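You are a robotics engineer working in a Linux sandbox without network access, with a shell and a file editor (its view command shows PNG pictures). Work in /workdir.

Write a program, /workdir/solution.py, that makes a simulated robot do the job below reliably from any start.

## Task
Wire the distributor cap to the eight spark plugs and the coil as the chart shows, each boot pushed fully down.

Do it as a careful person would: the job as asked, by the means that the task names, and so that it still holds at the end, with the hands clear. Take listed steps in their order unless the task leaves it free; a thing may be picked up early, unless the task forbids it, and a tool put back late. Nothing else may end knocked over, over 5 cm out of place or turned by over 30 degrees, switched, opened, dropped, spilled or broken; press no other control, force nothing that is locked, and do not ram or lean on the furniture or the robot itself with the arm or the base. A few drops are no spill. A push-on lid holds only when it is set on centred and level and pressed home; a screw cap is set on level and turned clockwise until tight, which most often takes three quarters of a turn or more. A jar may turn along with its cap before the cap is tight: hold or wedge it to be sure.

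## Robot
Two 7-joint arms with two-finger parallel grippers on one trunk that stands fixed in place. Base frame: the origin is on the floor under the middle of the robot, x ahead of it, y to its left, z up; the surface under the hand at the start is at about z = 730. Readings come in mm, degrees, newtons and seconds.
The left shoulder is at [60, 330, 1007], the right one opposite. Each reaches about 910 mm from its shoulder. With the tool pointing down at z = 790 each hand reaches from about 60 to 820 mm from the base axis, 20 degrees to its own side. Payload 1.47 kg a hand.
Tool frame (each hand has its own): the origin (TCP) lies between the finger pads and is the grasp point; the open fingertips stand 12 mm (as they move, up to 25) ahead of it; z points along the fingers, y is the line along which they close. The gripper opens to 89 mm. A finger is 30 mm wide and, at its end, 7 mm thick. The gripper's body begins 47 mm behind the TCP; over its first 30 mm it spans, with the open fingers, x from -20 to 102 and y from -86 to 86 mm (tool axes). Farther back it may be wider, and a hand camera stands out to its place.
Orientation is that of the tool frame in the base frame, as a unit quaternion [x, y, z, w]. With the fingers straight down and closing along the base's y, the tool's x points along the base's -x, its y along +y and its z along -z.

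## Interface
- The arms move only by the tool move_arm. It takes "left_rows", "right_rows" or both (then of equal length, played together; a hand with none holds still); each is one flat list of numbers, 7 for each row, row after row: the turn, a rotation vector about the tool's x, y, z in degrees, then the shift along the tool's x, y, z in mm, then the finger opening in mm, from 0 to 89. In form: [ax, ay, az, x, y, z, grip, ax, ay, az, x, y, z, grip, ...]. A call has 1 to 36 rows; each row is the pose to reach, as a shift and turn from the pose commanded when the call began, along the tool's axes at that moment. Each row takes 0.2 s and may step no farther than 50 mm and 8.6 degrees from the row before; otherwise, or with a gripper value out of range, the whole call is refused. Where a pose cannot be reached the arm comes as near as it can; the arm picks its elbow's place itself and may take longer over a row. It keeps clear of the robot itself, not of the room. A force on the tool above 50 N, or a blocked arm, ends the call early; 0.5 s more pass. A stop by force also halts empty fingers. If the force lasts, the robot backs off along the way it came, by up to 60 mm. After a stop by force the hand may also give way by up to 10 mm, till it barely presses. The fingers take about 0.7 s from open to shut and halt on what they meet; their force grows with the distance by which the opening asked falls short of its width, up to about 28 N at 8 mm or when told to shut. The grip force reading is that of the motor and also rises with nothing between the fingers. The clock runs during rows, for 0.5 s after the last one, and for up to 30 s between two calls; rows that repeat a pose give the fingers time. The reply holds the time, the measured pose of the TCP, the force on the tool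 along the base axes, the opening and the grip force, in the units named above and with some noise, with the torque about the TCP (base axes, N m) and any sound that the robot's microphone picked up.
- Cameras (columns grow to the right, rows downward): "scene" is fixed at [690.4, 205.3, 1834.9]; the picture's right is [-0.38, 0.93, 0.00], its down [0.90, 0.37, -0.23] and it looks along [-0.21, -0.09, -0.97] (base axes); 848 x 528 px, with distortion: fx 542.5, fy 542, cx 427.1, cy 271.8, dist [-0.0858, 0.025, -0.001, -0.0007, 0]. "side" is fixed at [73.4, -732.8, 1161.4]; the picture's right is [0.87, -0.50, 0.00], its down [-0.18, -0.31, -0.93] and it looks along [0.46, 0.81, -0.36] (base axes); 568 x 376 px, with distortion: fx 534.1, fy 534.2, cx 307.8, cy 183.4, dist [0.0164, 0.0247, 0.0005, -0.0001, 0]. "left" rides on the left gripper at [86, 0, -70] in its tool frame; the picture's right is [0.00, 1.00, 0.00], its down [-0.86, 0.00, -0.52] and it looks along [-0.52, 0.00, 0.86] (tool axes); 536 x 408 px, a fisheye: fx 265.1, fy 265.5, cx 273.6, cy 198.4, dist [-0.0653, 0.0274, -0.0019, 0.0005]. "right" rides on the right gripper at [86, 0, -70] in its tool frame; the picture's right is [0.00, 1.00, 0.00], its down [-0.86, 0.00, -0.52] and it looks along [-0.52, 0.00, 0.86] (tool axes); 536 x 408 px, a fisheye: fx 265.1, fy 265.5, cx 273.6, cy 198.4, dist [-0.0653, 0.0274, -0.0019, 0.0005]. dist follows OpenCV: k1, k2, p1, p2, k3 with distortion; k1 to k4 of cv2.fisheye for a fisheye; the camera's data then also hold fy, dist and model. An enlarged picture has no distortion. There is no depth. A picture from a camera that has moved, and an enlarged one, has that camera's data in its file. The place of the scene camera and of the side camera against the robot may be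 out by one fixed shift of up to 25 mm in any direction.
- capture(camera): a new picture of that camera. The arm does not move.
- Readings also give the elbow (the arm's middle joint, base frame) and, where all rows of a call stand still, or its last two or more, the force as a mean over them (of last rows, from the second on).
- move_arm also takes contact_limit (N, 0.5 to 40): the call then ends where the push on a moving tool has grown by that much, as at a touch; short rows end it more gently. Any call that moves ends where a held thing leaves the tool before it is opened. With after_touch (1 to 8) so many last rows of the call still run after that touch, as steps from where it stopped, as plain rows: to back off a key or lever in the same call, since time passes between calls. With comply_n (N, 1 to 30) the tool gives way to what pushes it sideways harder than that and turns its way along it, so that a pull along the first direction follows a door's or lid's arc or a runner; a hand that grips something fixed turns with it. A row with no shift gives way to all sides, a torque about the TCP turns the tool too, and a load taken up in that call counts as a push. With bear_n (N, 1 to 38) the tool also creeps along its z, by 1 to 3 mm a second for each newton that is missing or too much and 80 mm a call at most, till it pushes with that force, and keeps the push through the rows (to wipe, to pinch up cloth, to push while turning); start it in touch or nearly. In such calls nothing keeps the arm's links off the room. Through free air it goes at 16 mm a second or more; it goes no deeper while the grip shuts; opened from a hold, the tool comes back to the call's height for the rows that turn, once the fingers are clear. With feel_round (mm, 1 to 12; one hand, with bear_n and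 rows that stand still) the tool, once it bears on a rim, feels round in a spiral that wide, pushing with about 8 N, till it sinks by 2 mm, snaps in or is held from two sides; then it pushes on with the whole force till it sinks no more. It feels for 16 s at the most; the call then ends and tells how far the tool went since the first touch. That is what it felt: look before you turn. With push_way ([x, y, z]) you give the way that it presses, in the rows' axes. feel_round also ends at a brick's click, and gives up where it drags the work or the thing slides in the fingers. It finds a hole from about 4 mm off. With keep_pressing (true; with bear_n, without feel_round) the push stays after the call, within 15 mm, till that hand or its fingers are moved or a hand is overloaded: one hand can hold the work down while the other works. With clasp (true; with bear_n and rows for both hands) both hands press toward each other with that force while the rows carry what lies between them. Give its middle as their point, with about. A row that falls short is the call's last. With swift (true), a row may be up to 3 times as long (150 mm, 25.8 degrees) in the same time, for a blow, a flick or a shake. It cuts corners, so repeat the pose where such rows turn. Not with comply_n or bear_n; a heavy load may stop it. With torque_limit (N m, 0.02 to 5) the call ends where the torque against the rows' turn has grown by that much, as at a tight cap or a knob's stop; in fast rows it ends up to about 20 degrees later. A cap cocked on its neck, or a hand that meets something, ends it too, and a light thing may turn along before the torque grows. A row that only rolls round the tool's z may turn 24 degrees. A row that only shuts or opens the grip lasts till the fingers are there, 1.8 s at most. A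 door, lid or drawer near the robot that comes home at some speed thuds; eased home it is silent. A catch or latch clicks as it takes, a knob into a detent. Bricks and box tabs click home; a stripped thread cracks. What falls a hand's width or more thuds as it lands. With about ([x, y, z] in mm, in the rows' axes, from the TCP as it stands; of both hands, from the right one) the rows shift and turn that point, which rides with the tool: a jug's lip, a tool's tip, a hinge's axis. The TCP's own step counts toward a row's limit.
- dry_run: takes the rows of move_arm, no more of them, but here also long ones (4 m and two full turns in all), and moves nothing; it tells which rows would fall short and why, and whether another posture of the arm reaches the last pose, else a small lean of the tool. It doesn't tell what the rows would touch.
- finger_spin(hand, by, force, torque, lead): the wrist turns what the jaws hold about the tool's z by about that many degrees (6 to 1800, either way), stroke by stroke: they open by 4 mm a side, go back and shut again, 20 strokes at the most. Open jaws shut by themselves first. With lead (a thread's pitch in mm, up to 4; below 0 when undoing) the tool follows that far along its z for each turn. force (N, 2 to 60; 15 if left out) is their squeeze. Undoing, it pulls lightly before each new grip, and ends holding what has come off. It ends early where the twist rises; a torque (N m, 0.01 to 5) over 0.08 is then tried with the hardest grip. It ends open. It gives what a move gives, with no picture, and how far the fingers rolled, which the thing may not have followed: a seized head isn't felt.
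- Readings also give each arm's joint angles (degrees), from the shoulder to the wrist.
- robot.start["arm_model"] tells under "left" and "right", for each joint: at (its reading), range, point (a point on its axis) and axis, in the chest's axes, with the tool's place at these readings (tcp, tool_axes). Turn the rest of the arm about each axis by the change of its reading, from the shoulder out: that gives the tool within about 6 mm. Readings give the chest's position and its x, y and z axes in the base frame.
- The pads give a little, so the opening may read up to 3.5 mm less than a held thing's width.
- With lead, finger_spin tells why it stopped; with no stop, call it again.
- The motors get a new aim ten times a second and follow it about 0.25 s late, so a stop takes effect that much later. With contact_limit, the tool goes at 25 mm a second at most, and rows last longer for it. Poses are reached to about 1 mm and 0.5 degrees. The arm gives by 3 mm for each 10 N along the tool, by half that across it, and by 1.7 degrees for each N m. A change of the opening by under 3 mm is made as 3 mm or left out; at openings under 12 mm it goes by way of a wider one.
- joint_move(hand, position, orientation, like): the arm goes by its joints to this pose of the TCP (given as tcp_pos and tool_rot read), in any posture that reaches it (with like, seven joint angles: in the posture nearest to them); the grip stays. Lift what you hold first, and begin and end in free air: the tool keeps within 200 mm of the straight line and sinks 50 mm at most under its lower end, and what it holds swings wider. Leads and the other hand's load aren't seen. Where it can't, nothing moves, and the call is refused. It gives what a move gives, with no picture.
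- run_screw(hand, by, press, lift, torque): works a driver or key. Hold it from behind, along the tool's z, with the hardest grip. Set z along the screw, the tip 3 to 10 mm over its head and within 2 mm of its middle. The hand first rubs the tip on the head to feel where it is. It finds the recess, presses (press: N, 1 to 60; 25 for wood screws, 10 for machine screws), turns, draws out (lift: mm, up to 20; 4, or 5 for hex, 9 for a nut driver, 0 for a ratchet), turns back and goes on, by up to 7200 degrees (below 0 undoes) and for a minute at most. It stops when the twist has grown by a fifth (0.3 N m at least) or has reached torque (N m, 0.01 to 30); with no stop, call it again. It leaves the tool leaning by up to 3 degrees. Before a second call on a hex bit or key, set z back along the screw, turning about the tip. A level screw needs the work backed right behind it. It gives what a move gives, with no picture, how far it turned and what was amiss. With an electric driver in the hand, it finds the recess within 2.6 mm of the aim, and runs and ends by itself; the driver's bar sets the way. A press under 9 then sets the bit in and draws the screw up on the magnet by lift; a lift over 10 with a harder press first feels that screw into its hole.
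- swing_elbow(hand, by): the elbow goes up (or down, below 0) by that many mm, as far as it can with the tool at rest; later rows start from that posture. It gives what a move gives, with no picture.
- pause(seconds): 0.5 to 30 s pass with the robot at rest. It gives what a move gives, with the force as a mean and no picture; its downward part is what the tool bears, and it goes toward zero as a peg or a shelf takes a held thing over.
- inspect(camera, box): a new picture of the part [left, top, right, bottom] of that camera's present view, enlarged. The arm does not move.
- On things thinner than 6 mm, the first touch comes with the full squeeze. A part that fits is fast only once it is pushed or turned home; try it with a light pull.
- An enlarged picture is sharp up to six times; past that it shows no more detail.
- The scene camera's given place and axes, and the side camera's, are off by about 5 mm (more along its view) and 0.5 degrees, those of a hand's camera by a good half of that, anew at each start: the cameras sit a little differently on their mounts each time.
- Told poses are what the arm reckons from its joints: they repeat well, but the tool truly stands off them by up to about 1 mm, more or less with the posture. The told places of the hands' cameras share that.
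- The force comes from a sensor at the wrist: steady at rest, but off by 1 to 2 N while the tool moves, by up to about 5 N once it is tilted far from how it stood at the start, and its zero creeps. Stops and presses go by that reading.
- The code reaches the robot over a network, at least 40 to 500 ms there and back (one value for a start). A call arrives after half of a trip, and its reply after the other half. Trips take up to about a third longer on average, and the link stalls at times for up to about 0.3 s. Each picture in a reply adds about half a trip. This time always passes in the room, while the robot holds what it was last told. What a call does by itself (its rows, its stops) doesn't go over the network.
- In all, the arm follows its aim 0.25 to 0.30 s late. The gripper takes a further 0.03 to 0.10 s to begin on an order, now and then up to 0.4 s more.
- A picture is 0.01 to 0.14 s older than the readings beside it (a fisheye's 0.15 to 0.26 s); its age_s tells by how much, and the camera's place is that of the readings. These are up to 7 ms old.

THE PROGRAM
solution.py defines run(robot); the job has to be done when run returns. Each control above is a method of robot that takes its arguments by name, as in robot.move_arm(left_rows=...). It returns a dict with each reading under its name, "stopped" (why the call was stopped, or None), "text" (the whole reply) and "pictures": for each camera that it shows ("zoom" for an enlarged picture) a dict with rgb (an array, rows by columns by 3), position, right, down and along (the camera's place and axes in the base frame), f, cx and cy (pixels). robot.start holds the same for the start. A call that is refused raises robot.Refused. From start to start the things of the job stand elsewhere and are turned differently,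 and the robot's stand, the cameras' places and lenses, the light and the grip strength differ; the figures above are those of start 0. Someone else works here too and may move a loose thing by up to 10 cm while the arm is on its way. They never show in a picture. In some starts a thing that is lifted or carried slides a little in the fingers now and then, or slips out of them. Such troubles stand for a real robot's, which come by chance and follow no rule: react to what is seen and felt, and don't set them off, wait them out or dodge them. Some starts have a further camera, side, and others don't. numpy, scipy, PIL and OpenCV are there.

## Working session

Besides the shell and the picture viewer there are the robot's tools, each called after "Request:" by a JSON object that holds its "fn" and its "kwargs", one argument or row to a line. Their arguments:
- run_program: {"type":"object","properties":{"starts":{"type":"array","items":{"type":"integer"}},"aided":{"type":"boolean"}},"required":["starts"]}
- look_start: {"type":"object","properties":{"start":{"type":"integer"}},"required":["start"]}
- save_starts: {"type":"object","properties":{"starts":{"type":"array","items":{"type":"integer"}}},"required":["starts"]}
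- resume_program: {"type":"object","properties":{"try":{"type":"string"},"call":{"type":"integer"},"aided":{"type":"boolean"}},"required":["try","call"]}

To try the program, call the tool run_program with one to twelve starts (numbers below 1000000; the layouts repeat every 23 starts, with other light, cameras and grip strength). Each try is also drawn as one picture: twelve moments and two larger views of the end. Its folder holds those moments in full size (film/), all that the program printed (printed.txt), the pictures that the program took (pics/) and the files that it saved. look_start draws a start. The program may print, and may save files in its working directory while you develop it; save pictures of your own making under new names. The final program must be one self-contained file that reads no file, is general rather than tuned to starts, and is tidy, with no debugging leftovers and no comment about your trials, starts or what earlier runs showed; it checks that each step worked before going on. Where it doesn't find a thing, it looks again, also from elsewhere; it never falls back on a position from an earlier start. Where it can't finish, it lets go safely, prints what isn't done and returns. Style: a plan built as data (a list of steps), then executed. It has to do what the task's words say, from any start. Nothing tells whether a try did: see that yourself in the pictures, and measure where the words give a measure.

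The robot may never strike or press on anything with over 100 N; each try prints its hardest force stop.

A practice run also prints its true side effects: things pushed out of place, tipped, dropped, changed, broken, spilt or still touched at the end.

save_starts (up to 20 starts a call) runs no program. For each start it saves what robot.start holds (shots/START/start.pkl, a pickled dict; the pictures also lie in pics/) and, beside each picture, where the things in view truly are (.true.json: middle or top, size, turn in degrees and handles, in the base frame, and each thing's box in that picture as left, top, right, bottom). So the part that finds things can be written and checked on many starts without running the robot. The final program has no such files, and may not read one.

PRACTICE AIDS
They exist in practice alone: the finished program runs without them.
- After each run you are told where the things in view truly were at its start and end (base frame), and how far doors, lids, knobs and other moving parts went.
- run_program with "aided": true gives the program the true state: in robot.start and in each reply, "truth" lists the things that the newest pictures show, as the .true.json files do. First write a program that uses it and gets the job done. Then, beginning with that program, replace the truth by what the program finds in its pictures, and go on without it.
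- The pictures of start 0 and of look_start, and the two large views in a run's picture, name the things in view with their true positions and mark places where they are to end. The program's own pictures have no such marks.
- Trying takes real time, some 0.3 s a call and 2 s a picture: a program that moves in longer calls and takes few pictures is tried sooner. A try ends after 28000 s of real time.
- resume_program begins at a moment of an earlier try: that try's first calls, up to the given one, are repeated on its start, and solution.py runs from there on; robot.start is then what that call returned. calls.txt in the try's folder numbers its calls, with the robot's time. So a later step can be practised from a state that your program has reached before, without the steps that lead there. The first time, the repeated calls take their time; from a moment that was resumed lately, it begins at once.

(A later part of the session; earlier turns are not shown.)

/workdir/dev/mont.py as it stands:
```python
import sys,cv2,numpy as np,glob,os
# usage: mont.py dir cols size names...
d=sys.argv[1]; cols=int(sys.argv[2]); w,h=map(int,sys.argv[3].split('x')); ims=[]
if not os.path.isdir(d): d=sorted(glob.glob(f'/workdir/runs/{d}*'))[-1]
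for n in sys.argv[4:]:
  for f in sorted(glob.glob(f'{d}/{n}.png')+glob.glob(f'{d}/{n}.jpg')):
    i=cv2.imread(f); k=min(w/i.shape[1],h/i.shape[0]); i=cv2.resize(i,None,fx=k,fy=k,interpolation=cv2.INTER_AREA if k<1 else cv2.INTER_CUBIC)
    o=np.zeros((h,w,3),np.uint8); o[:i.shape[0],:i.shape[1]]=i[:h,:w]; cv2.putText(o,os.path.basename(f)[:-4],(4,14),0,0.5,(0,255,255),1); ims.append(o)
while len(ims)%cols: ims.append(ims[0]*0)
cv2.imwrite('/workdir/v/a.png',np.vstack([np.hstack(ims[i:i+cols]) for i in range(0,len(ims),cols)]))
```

```bash
cd /workdir && rm -f /tmp/m/*; cp runs/012_start3/v00*.jpg /tmp/m/; for f in runs/012_start3/v01*.jpg; do cp $f /tmp/m/; done; ls /tmp/m; tail -30 runs/012_start3/log.txt | cut -c1-170 | head -14; grep -n "fit \[\|found" runs/012_start19/log.txt | sed -n 1,20p | cut -c1-170; python3 dev/mont.py /tmp/m 4 480x400 'v00[239]*' 'v010*'
```

```text
v001_view.jpg
v002_view.jpg
v003_view.jpg
v004_calibrate.jpg
v005_view.jpg
v006_view.jpg
v007_view.jpg
v008_view.jpg
v009_view.jpg
v010_view.jpg
v011_calibrate.jpg
  39.2 r   44 c  13   move_arm l p[555  54 917] q[-53  94  89 107 -29  54 -74] F[-1  1  0] w88.8 n20 
  39.2 r   46 c  14 look 6 view left
  42.2 r   48 c  15   move_arm l p[536 -26 922] q[-33  62  84 102 -41  56 -48] F[0 0 0] w88.8 n8 
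  42.2 r   49 c  16 look 7 view left
  46.0 r   53 c  17   move_arm l p[517 -65 930] q[ -6  58  79  78 -52  88 -96] F[0 0 0] w88.8 n12 
  46.0 r   55 c  18 look 8 view left
  48.8 r   57 c  19   move_arm l p[374 -78 954] q[-16  35  93 118 -69  76 -71] F[0 0 0] w88.8 n7 
  48.8 r   58 c  20 look 9 view left
  48.8 r   59 c  20 > park left
  56.8 r   66 c  21   move_arm l p[ 401  430 1080] q[-107   59  130  118  -43  105   28] F[0 0 0] w88.8 n32 
  56.8 r   66 c  21 > calibrate right
  60.7 r   70 c  22   move_arm r p[ 449  -32 1068] q[-29 -27  61 118  14  57  27] F[0 0 0] w88.8 n14 
  60.7 r   71 c  23 look 10 view right
  60.7 r   73 c  24 look 11 calibrate right
53:  74.4 r   98 c  41   found grey mid [ -11.1 -286.5    8.9] ax [-0.88  0.47 -0.02] s 0.91
54:  74.4 r   98 c  41   found grey mid [-147.1 -250.3    9.1] ax [-1.   -0.02 -0.02] s 0.90
55:  74.4 r   98 c  41   found grey mid [ -91.4 -185.6    9.2] ax [-0.99  0.13 -0.03] s 0.90
56:  74.4 r   98 c  41   found grey mid [-103.5 -369.5    8.7] ax [-1.   -0.03 -0.  ] s 0.90
57:  74.4 r   99 c  41   fit [17, 18] grey mid [ -11.1 -286.5    8.8] ax [-0.89  0.46 -0.01] s 0.93 moved [-0.  -0.1  0.2] 0.7
58:  74.4 r   99 c  41   fit [17, 18] grey mid [-146.8 -250.     8.8] ax [-1.   -0.03 -0.04] s 0.87 moved [ 0.3  0.1 -0.9] 1.3
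59:  74.4 r   99 c  41   fit [17, 18] grey mid [ -91.3 -185.4    9.5] ax [-0.99  0.11 -0.06] s 0.88 moved [ 0.1 -0.2 -0.7] 2.4
60:  74.4 r   99 c  41   fit [17, 18] grey mid [-102.  -369.2    8.9] ax [-1.   -0.03 -0.01] s 0.89 moved [1.3 0.7 0.1] 0.3
66:  80.0 r  107 c  45   found grey mid [-103.9 -371.4   12.5] ax [-1.    0.    0.03] s 0.92
67:  80.0 r  107 c  45   found grey mid [-100.6 -364.7   -1.5] ax [-0.86  0.15 -0.49] s 0.44
68:  80.0 r  107 c  45   fit [19, 20] grey mid [-100.6 -370.1   12.5] ax [-1.   -0.03 -0.04] s 0.87 moved [ 3.1  1.2 -1.9] 4.6
74:  83.1 r  111 c  48   fit [21] grey mid [-104.6 -370.     7.2] ax [-1.   -0.03  0.01] s 0.87 moved [-3.9 -0.8 -3.9] 2.9
86:  88.6 r  119 c  53   found grey mid [ -11.1 -285.7    8. ] ax [-0.89  0.46 -0.03] s 0.91
87:  88.6 r  119 c  53   found grey mid [-147.9 -249.6    8.5] ax [-1.   -0.02 -0.04] s 0.90
88:  88.6 r  119 c  53   found grey mid [ -91.4 -185.3    9.4] ax [-0.99  0.13 -0.06] s 0.89
89:  88.6 r  119 c  53   found grey mid [ -74.5 -196.9   29.3] ax [-0.33 -0.35  0.88] s 0.44
90:  88.6 r  119 c  53   found grey mid [  -1.4 -302.2   35.6] ax [-0.52 -0.1   0.85] s 0.36
91:  88.6 r  119 c  53   fit [22, 23] grey mid [ -11.2 -285.5    6.7] ax [-0.89  0.46  0.  ] s 0.91 moved [-0.1  0.3 -0.3] 2.0
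92:  88.6 r  119 c  53   fit [22, 23] grey mid [-146.8 -249.4    8.2] ax [-1.   -0.03 -0.05] s 0.86 moved [ 1.1  0.1 -0.6] 1.1
93:  88.6 r  120 c  53   fit [22, 23] grey mid [ -91.3 -184.6    9. ] ax [-0.99  0.11 -0.06] s 0.86 moved [-0.   0.3 -0.5] 0.9
```

View /workdir/v/a.png

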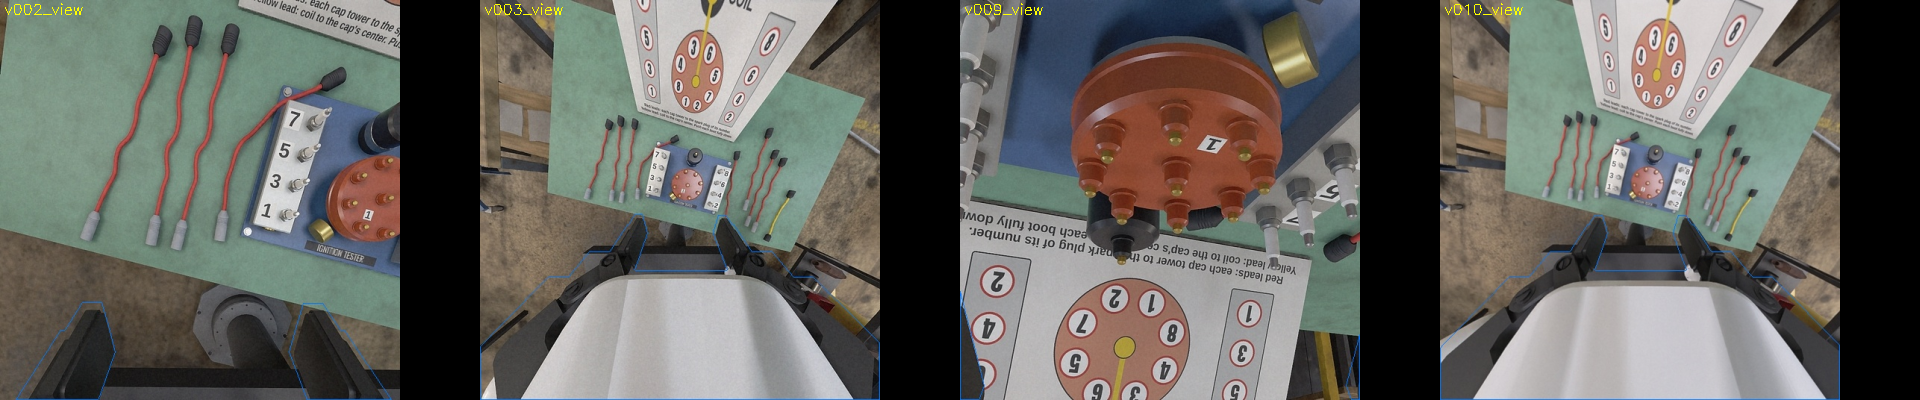

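```bash
cd /workdir && ls && cat build.sh && wc -l src/*.py dev/*.py && cat src/p1_geometry.py src/p2_camera.py
```

```text
build.sh
dev
pics
runs
shots
solution.py
src
start0
v
#!/bin/bash
# usage: build.sh [final | extra dev files...]
cd /workdir
if [ "$1" = final ]; then cat src/p*.py > solution.py; else cat src/p*.py dev/wrap.py "$@" > solution.py; fi
python3 -c "import ast;ast.parse(open('solution.py').read())" && wc -l solution.py
    88 src/p1_geometry.py
    91 src/p2_camera.py
   205 src/p3_boots.py
   149 src/p4_bench.py
   370 src/p5_arms.py
   464 src/p6_job.py
    82 dev/base.py
    23 dev/e1.py
    25 dev/e2.py
    24 dev/e3.py
    15 dev/e4.py
    30 dev/e5.py
    24 dev/e6.py
    25 dev/kin.py
    20 dev/lib.py
    91 dev/mock.py
    10 dev/mont.py
    17 dev/t1.py
    13 dev/t10.py
    13 dev/t11.py
    13 dev/t2.py
    25 dev/t3.py
    14 dev/t4.py
    17 dev/t5.py
    15 dev/t6.py
    24 dev/t7.py
    29 dev/t8.py
     8 dev/t9.py
   107 dev/wrap.py
     1 dev/x1.py
  2032 total
"""Wires a V8 distributor cap to its eight spark plugs and the coil, with two arms."""
from dataclasses import dataclass
from functools import cached_property
from itertools import product

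import cv2
import numpy as np
from scipy.optimize import least_squares
from scipy.spatial.distance import cdist
from scipy.spatial.transform import Rotation

# ---------------------------------------------------------------- geometry (mm, degrees)

UP = np.array([0.0, 0.0, 1.0])
FINGERS_DOWN = np.diag([-1.0, 1.0, -1.0])


class Trouble(Exception):
    """A step did not work; the message says what was seen or felt."""


def vec(*values):
    return np.array(values, float)


def unit(v):
    return v / np.maximum(np.linalg.norm(v, axis=-1, keepdims=True), 1e-9)


def length(v):
    return np.linalg.norm(v, axis=-1)


def square_to(v, axis):
    """The unit part of v that is square to axis."""
    return unit(v - axis * np.sum(v * axis, axis=-1, keepdims=True))


def angle_between(a, b):
    return float(np.degrees(np.arccos(np.clip(unit(a) @ unit(b), -1, 1))))


def turn(axis, degrees):
    return Rotation.from_rotvec(np.asarray(axis, float) * degrees, degrees=True).as_matrix()


def turn_vector(matrix):
    return Rotation.from_matrix(matrix).as_rotvec(degrees=True)


def heading(degrees):
    return vec(np.cos(np.radians(degrees)), np.sin(np.radians(degrees)), 0)


def attitude(yaw, tilt):
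    """Fingers down, tipped away from the camera's side by tilt; at yaw 0 the camera is on the robot's side."""
    return turn(UP, yaw) @ turn((0, 1, 0), -tilt) @ FINGERS_DOWN


@dataclass
class Pose:
    p: np.ndarray
    R: np.ndarray

    def out(self, local):
        return np.asarray(local, float) @ self.R.T + self.p

    def into(self, points):
        return (np.asarray(points, float) - self.p) @ self.R

    def then(self, other):
        return Pose(self.out(other.p), self.R @ other.R)

    def inverse(self):
        return Pose(-self.p @ self.R, self.R.T)

    def moved(self, shift):
        return Pose(self.p + shift, self.R)

    def backed(self, distance):
        return self.moved(-distance * self.R[:, 2])

    def toward(self, other, share):
        return Pose(self.p + share * (other.p - self.p), self.R @ turn(turn_vector(self.R.T @ other.R), share))

    def gap(self, other):
        return float(length(other.p - self.p)), float(length(turn_vector(self.R.T @ other.R)))


# ---------------------------------------------------------------- pictures

TABLE_TINT = vec(0.80, 1.0, 0.90)


class View:
    """One picture with its camera; the camera's axes are right, down and along."""

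    def __init__(self, picture):
        self.rgb = np.asarray(picture["rgb"], np.float32)
        axes = np.array([picture["right"], picture["down"], picture["along"]], float).T
        self.pose = Pose(vec(*picture["position"]), Rotation.from_matrix(axes).as_matrix())
        self.focal = vec(picture["f"], picture.get("fy", picture["f"]))
        self.centre = vec(picture["cx"], picture["cy"])
        self.fisheye = picture["dist"] if picture.get("model") == "fisheye" else None
        self.size = vec(*self.rgb.shape[1::-1])
        self.hidden = np.zeros(self.rgb.shape[:2], np.float32)

    @cached_property
    def layers(self):
        return colour_layers(self)

    def pixels(self, points, pose=None):
        local = (pose or self.pose).into(points)
        if self.fisheye is None:
            return local[..., :2] / np.maximum(local[..., 2:], 1e-3) * self.focal + self.centre
        t = np.arctan2(length(local[..., :2]), local[..., 2])[..., None]
        bent = t * (1 + sum(k * t ** (2 * i + 2) for i, k in enumerate(self.fisheye)))
        return unit(local[..., :2]) * bent * self.focal + self.centre

    def rays(self, pixels):
        flat = (np.asarray(pixels, float) - self.centre) / self.focal
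        return unit(np.concatenate([flat, np.ones_like(flat[..., :1])], -1) @ self.pose.R.T)

    def scale(self, point):
        """Pixels for each mm at that point."""
        return self.focal[0] / max(self.pose.into(point)[2], 1.0)

    def shows(self, points):
        at = self.pixels(points)
        return np.all((at >= 0) & (at <= self.size - 1), axis=-1)

    def hide(self, points):
        """Marks what the hull of these points covers as hidden."""
        ahead = points[self.pose.into(points)[:, 2] > 5]
        if len(ahead) > 2:
            cv2.fillConvexPoly(self.hidden, cv2.convexHull(np.clip(self.pixels(ahead), -3e4, 3e4).astype(np.int32)), 1.0)

    def at(self, layer, points, outside=0.0):
        return sample(layer, self.pixels(points), outside)

    def logs(self, blur=1.0):
        """The logarithms of red, green and blue."""
        return np.log(cv2.GaussianBlur(self.rgb, (0, 0), blur) + 6).transpose(2, 0, 1)


def sample(layer, pixels, outside=0.0):
    flat = np.clip(pixels.reshape(-1, 2), -9, 9999).astype(np.float32)
    padded = np.resize(flat, (-(-len(flat) // 1024), 1024, 2))
    values = cv2.remap(layer, padded, None, cv2.INTER_LINEAR, borderValue=[outside] * 4)
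    return values.reshape(-1, *layer.shape[2:])[:len(flat)].reshape(pixels.shape[:-1] + layer.shape[2:])


def above(values, limit, softness):
    return (0.5 + 0.5 * np.tanh((values - limit) / softness)).astype(np.float32)


def grid(*axes):
    return np.stack(np.meshgrid(*axes, indexing="ij"), -1)


def table_gains(view):
    """Gains that bring the green table to a standard colour, or None if it is not in the picture."""
    r, g, b = view.logs()
    green = (g - r > 0.1) & (g - b > -0.03) & (g - r < 0.45)
    if green.mean() < 0.03:
        return None
    return (130 * TABLE_TINT / np.median(view.rgb[green], axis=0)).astype(np.float32)


def brass_spots(view, scale):
    """Pixel middles of the brass terminals."""
    r, g, b = cv2.GaussianBlur(view.rgb, (0, 0), 1).transpose(2, 0, 1) + 3
    mask = (((g - b) / (r + g + b) > 0.07) & (g > 0.64 * r) & (r > 0.98 * g)).astype(np.uint8)
    mask = cv2.morphologyEx(mask, cv2.MORPH_OPEN, np.ones((3, 3)))
    mask = cv2.morphologyEx(mask, cv2.MORPH_CLOSE, np.ones((5, 5)))
    outlines = cv2.findContours(mask, cv2.RETR_EXTERNAL, cv2.CHAIN_APPROX_NONE)[0]
    blobs = [cv2.moments(cv2.convexHull(outline)) for outline in outlines]
    spots = [(m["m10"] / m["m00"], m["m01"] / m["m00"]) for m in blobs if 15 < m["m00"] / scale ** 2 < 90]
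    return np.array(spots).reshape(-1, 2)
```

```bash
cd /workdir && cat src/p3_boots.py src/p4_bench.py
```

```text
# ---------------------------------------------------------------- finding boots in pictures


@dataclass(frozen=True)
class Kind:
    """A rubber boot: a barrel from the mouth on, then a cone to the neck, where the cable leaves."""
    colour: str
    radius: float
    barrel: float
    length: float

    def rings(self):
        """Points on its outline, with the mouth at the origin and opening along z."""
        profile = [(0, self.radius), (self.barrel, self.radius), (self.length, 5.5)]
        return np.array([r * heading(a) - s * UP for s, r in profile for a in range(0, 360, 10)])


GREY = Kind("grey", 9.5, 42.0, 52.0)
BLACK = Kind("black", 11.5, 26.0, 36.0)


@dataclass
class Boot:
    """The axis points out of the mouth."""
    kind: Kind
    mouth: np.ndarray
    axis: np.ndarray
    score: float = 0.0

    def point(self, from_mouth):
        return self.mouth - np.multiply.outer(from_mouth, self.axis)

    @property
    def middle(self):
        return self.point(self.kind.length / 2)

    def frame(self):
        across = unit(np.cross(self.axis, np.eye(3)[np.argmin(abs(self.axis))]))
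        return Pose(self.mouth, np.column_stack([across, np.cross(self.axis, across), self.axis]))

    def into(self, pose):
        return Boot(self.kind, pose.into(self.mouth), self.axis @ pose.R, self.score)

    def out(self, pose):
        return Boot(self.kind, pose.out(self.mouth), pose.R @ self.axis, self.score)


def colour_layers(view):
    """For each colour, how well each pixel fits it, from 0 to 1."""
    r, g, b = view.logs()
    magenta, blue, light = r + b - 2 * g, b - r, g - np.log(136)
    rubber = above(magenta, -0.11, 0.06) * above(-magenta, -0.38, 0.08) * above(-blue, -0.45, 0.08)
    layers = {
        "grey": rubber * above(blue, 0.03, 0.05) * above(light, -0.7, 0.12) * above(-light, -0.4, 0.1),
        "black": rubber * above(blue, -0.05, 0.08) * above(-light, 0.55, 0.12),
        "red": above(r - g, 0.35, 0.1) * above(magenta, 0.3, 0.1),
        "yellow": above(g - b, 0.45, 0.1) * above(r - g, -0.02, 0.05) * above(g - r, -0.3, 0.05),
    }
    return {colour: layer + view.hidden * (0.3 - layer) for colour, layer in layers.items()}


def directions(count):
    """Directions spread evenly over the sphere."""
    z = 1 - (2 * np.arange(count) + 1) / count
    around = np.arange(count) * np.pi * (3 - 5 ** 0.5)
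    return np.column_stack([np.sqrt(1 - z * z) * np.cos(around), np.sqrt(1 - z * z) * np.sin(around), z])


def boot_scores(views, kind, cable, mouths, axes):
    """How much each guess looks like a boot with its cable; 1 at best."""
    r, size = kind.radius, kind.length
    inner = grid(np.linspace(0.08, 0.8, 5) * size, vec(-0.7, 0, 0.7) * r).reshape(-1, 2)
    outer = grid(np.linspace(0.1, 0.8, 4) * size, vec(-r - 2.5, r + 2.5)).reshape(-1, 2)
    stub = grid(size + vec(3, 7, 12), vec(0)).reshape(-1, 2)
    total = 0
    for view in views:
        sight = unit(mouths - view.pose.p)
        across = unit(np.cross(axes, sight))
        ahead = square_to(axes, sight) * (2.5 + r * abs(np.sum(axes * sight, -1, keepdims=True)))

        def mean(colour, places, origins=mouths):
            points = origins[:, None] - places[:, :1] * axes[:, None] + places[:, 1:] * across[:, None]
            return view.at(view.layers[colour], points, 0.3).mean(1)

        front = mean(kind.colour, grid(vec(0), vec(-0.4, 0, 0.4) * r).reshape(-1, 2), mouths + ahead)
        total = total + mean(kind.colour, inner) - 0.4 * mean(kind.colour, outer) - 0.2 * front + 0.5 * (mean(cable, stub) - 1)
    return total / len(views)


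def find_boots(views, kind, cable, places, axes=None, most=8):
    """The boots whose necks lie at or near the given places, best first."""
    axes = directions(300) if axes is None else axes
    middle = places.mean(0)
    near = []
    for view in views:
        blur = 3.5 * view.scale(middle)
        rubber, wire = (cv2.GaussianBlur(view.layers[colour], (0, 0), blur) for colour in (kind.colour, cable))
        near.append(view.at(np.minimum(np.minimum(rubber, wire) / 0.25, 1), places, 0.4))
    near = np.mean(near, 0)
    necks = places[[i for i in np.argsort(-near)[:700] if near[i] > 0.45]]
    if not len(necks):
        return []
    necks, axes = np.repeat(necks, len(axes), 0), np.tile(axes, (len(necks), 1))
    probes = [(cable, -8), (kind.colour, 0.4 * kind.length), (kind.colour, 0.85 * kind.length)]
    rough = sum(view.at(view.layers[colour], necks + s * axes, 0.3) for view in views for colour, s in probes)
    keep = np.argsort(-rough)[:12000]
    mouths, axes = necks[keep] + kind.length * axes[keep], axes[keep]
    scores = boot_scores(views, kind, cable, mouths, axes)
    middles = mouths - kind.length / 2 * axes
    boots = []
    for _ in range(most):
        best = np.argmax(scores)
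        if scores[best] < 0.1:
            break
        boot = climb(views, cable, Boot(kind, mouths[best], axes[best]))
        scores[(length(middles - middles[best]) < 15) | (length(middles - boot.middle) < 15)] = -1
        boots.append(boot)
    found = []
    for boot in sorted(boots, key=lambda b: -b.score):
        if boot.score > 0.35 and not any(same_in_a_view(views, boot, other) for other in found):
            found.append(boot)
    return found


def same_in_a_view(views, one, other):
    """Whether both claim the same patch of some picture."""
    return any(length(v.pixels(one.middle) - v.pixels(other.middle)) < 9 * v.scale(one.middle)
               and length(v.pixels(one.mouth) - v.pixels(other.mouth)) < 15 * v.scale(one.middle) for v in views)


def climb(views, cable, boot):
    """The best-looking boot near a guess."""
    random = np.random.default_rng(0)
    middle, axis, half = boot.middle, boot.axis, boot.kind.length / 2
    for spread in (3, 2.2, 1.5, 1, 0.7):
        noise = random.normal(size=(2, 200, 3)) * spread
        noise[:, 0] = 0
        middles, axes = middle + noise[0], unit(axis + noise[1] / half)
        scores = boot_scores(views, boot.kind, cable, middles + half * axes, axes)
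        best = np.argmax(scores)
        middle, axis = middles[best], axes[best]
    return Boot(boot.kind, middle + half * axis, axis, float(scores[best]))


def outline(view, boot):
    """Points of the boot that lie on its outline in a view, and the outline's outward normals in pixels."""
    points = boot.frame().out(boot.kind.rings())
    pixels = view.pixels(points)
    hull = cv2.convexHull(pixels.astype(np.float32), returnPoints=False).ravel()
    hull = np.append(hull, hull[0])
    steps = np.diff(pixels[hull], axis=0)
    run = np.append(0, np.cumsum(length(steps)))
    marks = (np.arange(70) + 0.5) / 70 * run[-1]
    normals = unit(steps[np.searchsorted(run, marks) - 1] @ [[0, -1], [1, 0]])
    on_outline = np.column_stack([np.interp(marks, run, points[hull, i]) for i in range(3)])
    outward = np.sum(normals * (view.pixels(on_outline) - pixels.mean(0)), 1, keepdims=True)
    return on_outline, normals * np.sign(outward)


def edges_seen(view, boot, reach):
    """Where the boot's outline shows: its points, their normals, the pixels of the edge, and weights."""
    points, normals = outline(view, boot)
    scale = view.scale(boot.middle)
    offsets = np.arange(-reach - 1.5, reach + 1.51, 0.125)
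    pixels = view.pixels(points)
    rubber = np.where(view.hidden > 0, np.nan, view.layers[boot.kind.colour]).astype(np.float32)
    profiles = sample(rubber, pixels[:, None] + normals[:, None] * offsets[:, None] * scale, np.nan)
    ramp = np.sin(np.linspace(0, 2 * np.pi, 25))
    falls = np.nan_to_num(np.lib.stride_tricks.sliding_window_view(profiles, 25, axis=1) @ ramp / ramp[:12].sum())
    offsets = offsets[12:-12]
    best = np.argmax(falls * (1 - 0.3 * (offsets / reach) ** 2), 1)
    found = pixels + normals * offsets[best, None] * scale
    strength = falls[np.arange(len(best)), best]
    clear = (strength > 0.3) & (abs(offsets[best]) < reach - 0.1)
    return points, normals / scale, found, np.where(clear, strength, 0)


def fit_boot(views, guess, loose=(4.0, 12.0), reaches=(4, 3, 2, 1.5)):
    """Fits the outline to the edges. loose is how far (mm, degrees) the guess may be out.

    The score of the result is the share of the outline that lies on an edge.
    """
    frame = Pose(guess.middle, guess.frame().R)
    half = guess.kind.length / 2

    def placed(x):
        return Pose(frame.p + x[:3], frame.R @ turn((x[3], x[4], 0), 1))

    x = np.zeros(5)
    for reach in reaches:
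        pose = placed(x)
        boot = Boot(guess.kind, pose.out(half * UP), pose.R[:, 2])
        edges = [(view, *edges_seen(view, boot, reach)) for view in views]

        def misses(x):
            now = placed(x)
            return np.concatenate([np.sum((view.pixels(now.out(pose.into(points))) - found) * normals, 1) * weights
                                   for view, points, normals, found, weights in edges])

        x = least_squares(lambda x: np.concatenate([misses(x) / 0.5, x[:3] / loose[0], x[3:] / loose[1]]),
                          x, loss="cauchy", max_nfev=15).x
    weights = np.concatenate([edge[-1] for edge in edges])
    pose = placed(x)
    return Boot(guess.kind, pose.out(half * UP), pose.R[:, 2], float(np.mean(abs(misses(x)) < 0.8 * weights)))

# ---------------------------------------------------------------- the test bench
# Its frame has the origin on the table under the cap's middle, x toward the coil, y to the odd plugs.

FIRING_ORDER = (1, 8, 4, 3, 6, 5, 7, 2)
TOWER_RING = 49.0
BRASS_HEIGHT = 96.5
CAP_TOP = 78.0
CAP_RADIUS = 62.0


@dataclass(frozen=True)
class Post:
    """A terminal. top is the height of its tip, seat that of a boot's mouth when it is fully down."""
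    name: str
    x: float
    y: float
    top: float
    seat: float
    kind: Kind

    def at(self, height):
        return vec(self.x, self.y, height)


def bench_posts(first_tower):
    """All terminals by name; the towers go clockwise in firing order from the bearing of number 1."""
    posts = [Post("centre", 0, 0, 98, 81, BLACK), Post("coil", 110, 0, 97.2, 80.2, BLACK)]
    for step, number in enumerate(FIRING_ORDER):
        x, y, _ = TOWER_RING * heading(first_tower - 45 * step)
        posts.append(Post(f"tower {number}", x, y, 98, 81, BLACK))
        posts.append(Post(f"plug {number}", 45 * ((number - 1) // 2) - 50, 115 if number % 2 else -115, 95, 62, GREY))
    return {post.name: post for post in posts}


BRASS = np.array([TOWER_RING * heading(22.5 + 45 * i) for i in range(8)] + [vec(0, 0, 0), vec(110, 0, -0.8)]) + BRASS_HEIGHT * UP


def balls(points, radius):
    """Rows of x, y, z and radius."""
    points = np.reshape(points, (-1, 3))
    return np.column_stack([points, np.full(len(points), radius)])


def rod(start, end, radius, spacing):
    return balls(np.linspace(start, end, int(length(np.subtract(end, start)) / spacing) + 2), radius)


def shell(low, high, spacing):
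    """Points on the faces of a box."""
    points = grid(*(np.linspace(a, b, int((b - a) / spacing) + 2) for a, b in zip(low, high))).reshape(-1, 3)
    return points[np.any(np.isclose(points, low) | np.isclose(points, high), axis=1)]


def drum(x, radius, top):
    rings = [(r, top) for r in np.arange(radius, 0, -12)] + [(radius, z) for z in np.arange(top, 10, -14)]
    return [vec(x, 0, z) + r * heading(a) for r, z in rings for a in np.arange(0, 360, 600 / r)]


def bench_shape(posts):
    """The bench as a cloud of balls, with the room that the chart behind it may take up."""
    parts = [shell((-72, y, 6), (107, y + 49, 45), 11) for y in (98, -147)]
    parts += [grid(np.arange(-94, 156, 12), np.linspace(-149, 149, 26), [6.0]), drum(0, CAP_RADIUS - 1, CAP_TOP - 1), drum(110, 29, 76)]
    shape = [balls(part, 1.0) for part in parts] + [balls(vec(-56, 46, 38), 21.0)]
    for post in posts.values():
        shape += [rod(post.at(post.seat), post.at(post.top - 13), 7.0, 5), balls(post.at(post.top - 4), 4.0)]
        if post.kind is GREY:
            shape.append(balls(post.at(50), 11.0))
    shape += [rod((255 + 0.3 * z, -290, z), (255 + 0.3 * z, 290, z), 15.0, 30) for z in range(15, 280, 30)]
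    return np.vstack(shape)


def boot_shape(boot):
    r = boot.kind.radius
    return rod(boot.point(r / 2), boot.point(boot.kind.length - r), r, 5)


def arch_shape(one, other, cable_length):
    """A fitted lead's cable, taken as half an ellipse between the necks of its boots."""
    start, end = (post.at(post.seat + post.kind.length) for post in (one, other))
    half = length(end - start) / 2
    rise = np.sqrt(max(2 * (cable_length / np.pi) ** 2 - half ** 2, 900))
    return balls([start + (end - start) * (1 - cos) / 2 + rise * sin * UP for cos, sin, _ in map(heading, range(0, 181, 5))], 4.0)


def find_cap(view, table):
    """The middle of the round orange cap in a picture from above, or None."""
    places = grid(np.arange(200, 800, 2.0), np.arange(-400, 400, 2.0), [table + CAP_TOP])[:, :, 0]
    orange = (view.at(view.layers["red"], places) > 0.3).astype(np.uint8)
    depth = 2 * cv2.distanceTransform(cv2.morphologyEx(orange, cv2.MORPH_CLOSE, np.ones((11, 11))), cv2.DIST_L2, 5)
    best = np.unravel_index(depth.argmax(), depth.shape)
    return places[best] - CAP_TOP * UP if 0.75 < depth[best] / CAP_RADIUS < 1.3 else None


def brass_misses(view, spots, bench, camera=None):
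    """For each brass terminal, the nearest spot seen and how far off it is in mm."""
    gaps = length(view.pixels(bench.out(BRASS), camera)[:, None] - spots) / view.scale(bench.out(BRASS[8]))
    return spots[gaps.argmin(1)], gaps.min(1)


def rough_bench(view, cap):
    """The bench's frame from one picture of the brass terminals, or None."""
    spots = brass_spots(view, view.scale(cap + BRASS_HEIGHT * UP))
    if len(spots) < 8:
        return None
    rays = view.rays(spots)
    tips = view.pose.p + rays * ((cap[2] + BRASS_HEIGHT - view.pose.p[2]) / rays[:, 2:])
    guesses = [Pose(tip - BRASS_HEIGHT * UP, turn(UP, yaw)) for tip in tips for yaw in range(-180, 180, 2)]
    costs = [np.minimum(brass_misses(view, spots, guess)[1], 8).sum() for guess in guesses]
    best = guesses[np.argmin(costs)]
    misses = brass_misses(view, spots, best)[1]
    return best if misses[-1] < 6 and np.sum(misses < 5) >= 8 else None


def adjust_bench(views, rough):
    """The bench's frame and the error of the camera's mount, from pictures of the terminals from all round."""
    spots = [brass_spots(view, view.scale(rough.out(BRASS[8]))) for view in views]
    seen = [(view, found) for view, found in zip(views, spots) if len(found)]

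    def unpack(x):
        return Pose(rough.p + x[:3], rough.R @ turn(UP, x[3])), Pose(x[4:7], turn(x[7:], 1))

    def misses(x, pairs):
        bench, error = unpack(x)
        gaps = [(view.pixels(bench.out(BRASS[ok]), view.pose.then(error)) - found) / view.scale(bench.out(BRASS[8]))
                for view, ok, found in pairs]
        return np.concatenate([np.vstack(gaps).ravel() / 0.3, x[4:7] / 3, x[7:] / 0.3])

    x = np.zeros(10)
    for gate in (16, 8, 3, 1.5):
        bench, error = unpack(x)
        matches = [brass_misses(view, found, bench, view.pose.then(error)) for view, found in seen]
        pairs = [(view, gaps < gate, near[gaps < gate]) for (view, _), (near, gaps) in zip(seen, matches)]
        if sum(ok.sum() >= 6 for _, ok, _ in pairs) < 4:
            raise Trouble("the brass terminals do not show clearly enough")
        x = least_squares(misses, x, loss="soft_l1", args=(pairs,)).x
    return unpack(x)


def first_tower(view, bench):
    """The bearing of the tower that the white label on the cap marks as number 1."""
    bearings = 22.5 + 45 * np.arange(8)
    patch = grid(np.arange(-5, 6.0), np.arange(-5, 6.0), [CAP_TOP]).reshape(-1, 3)
    r, g, b = view.logs()
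    white = above(b - r, -0.1, 0.05)
    shares = [view.at(white, bench.out(patch + 27 * heading(bearing))).mean() for bearing in bearings]
    if max(shares) < 0.5:
        raise Trouble("the label of tower 1 does not show")
    return bearings[np.argmax(shares)]
```

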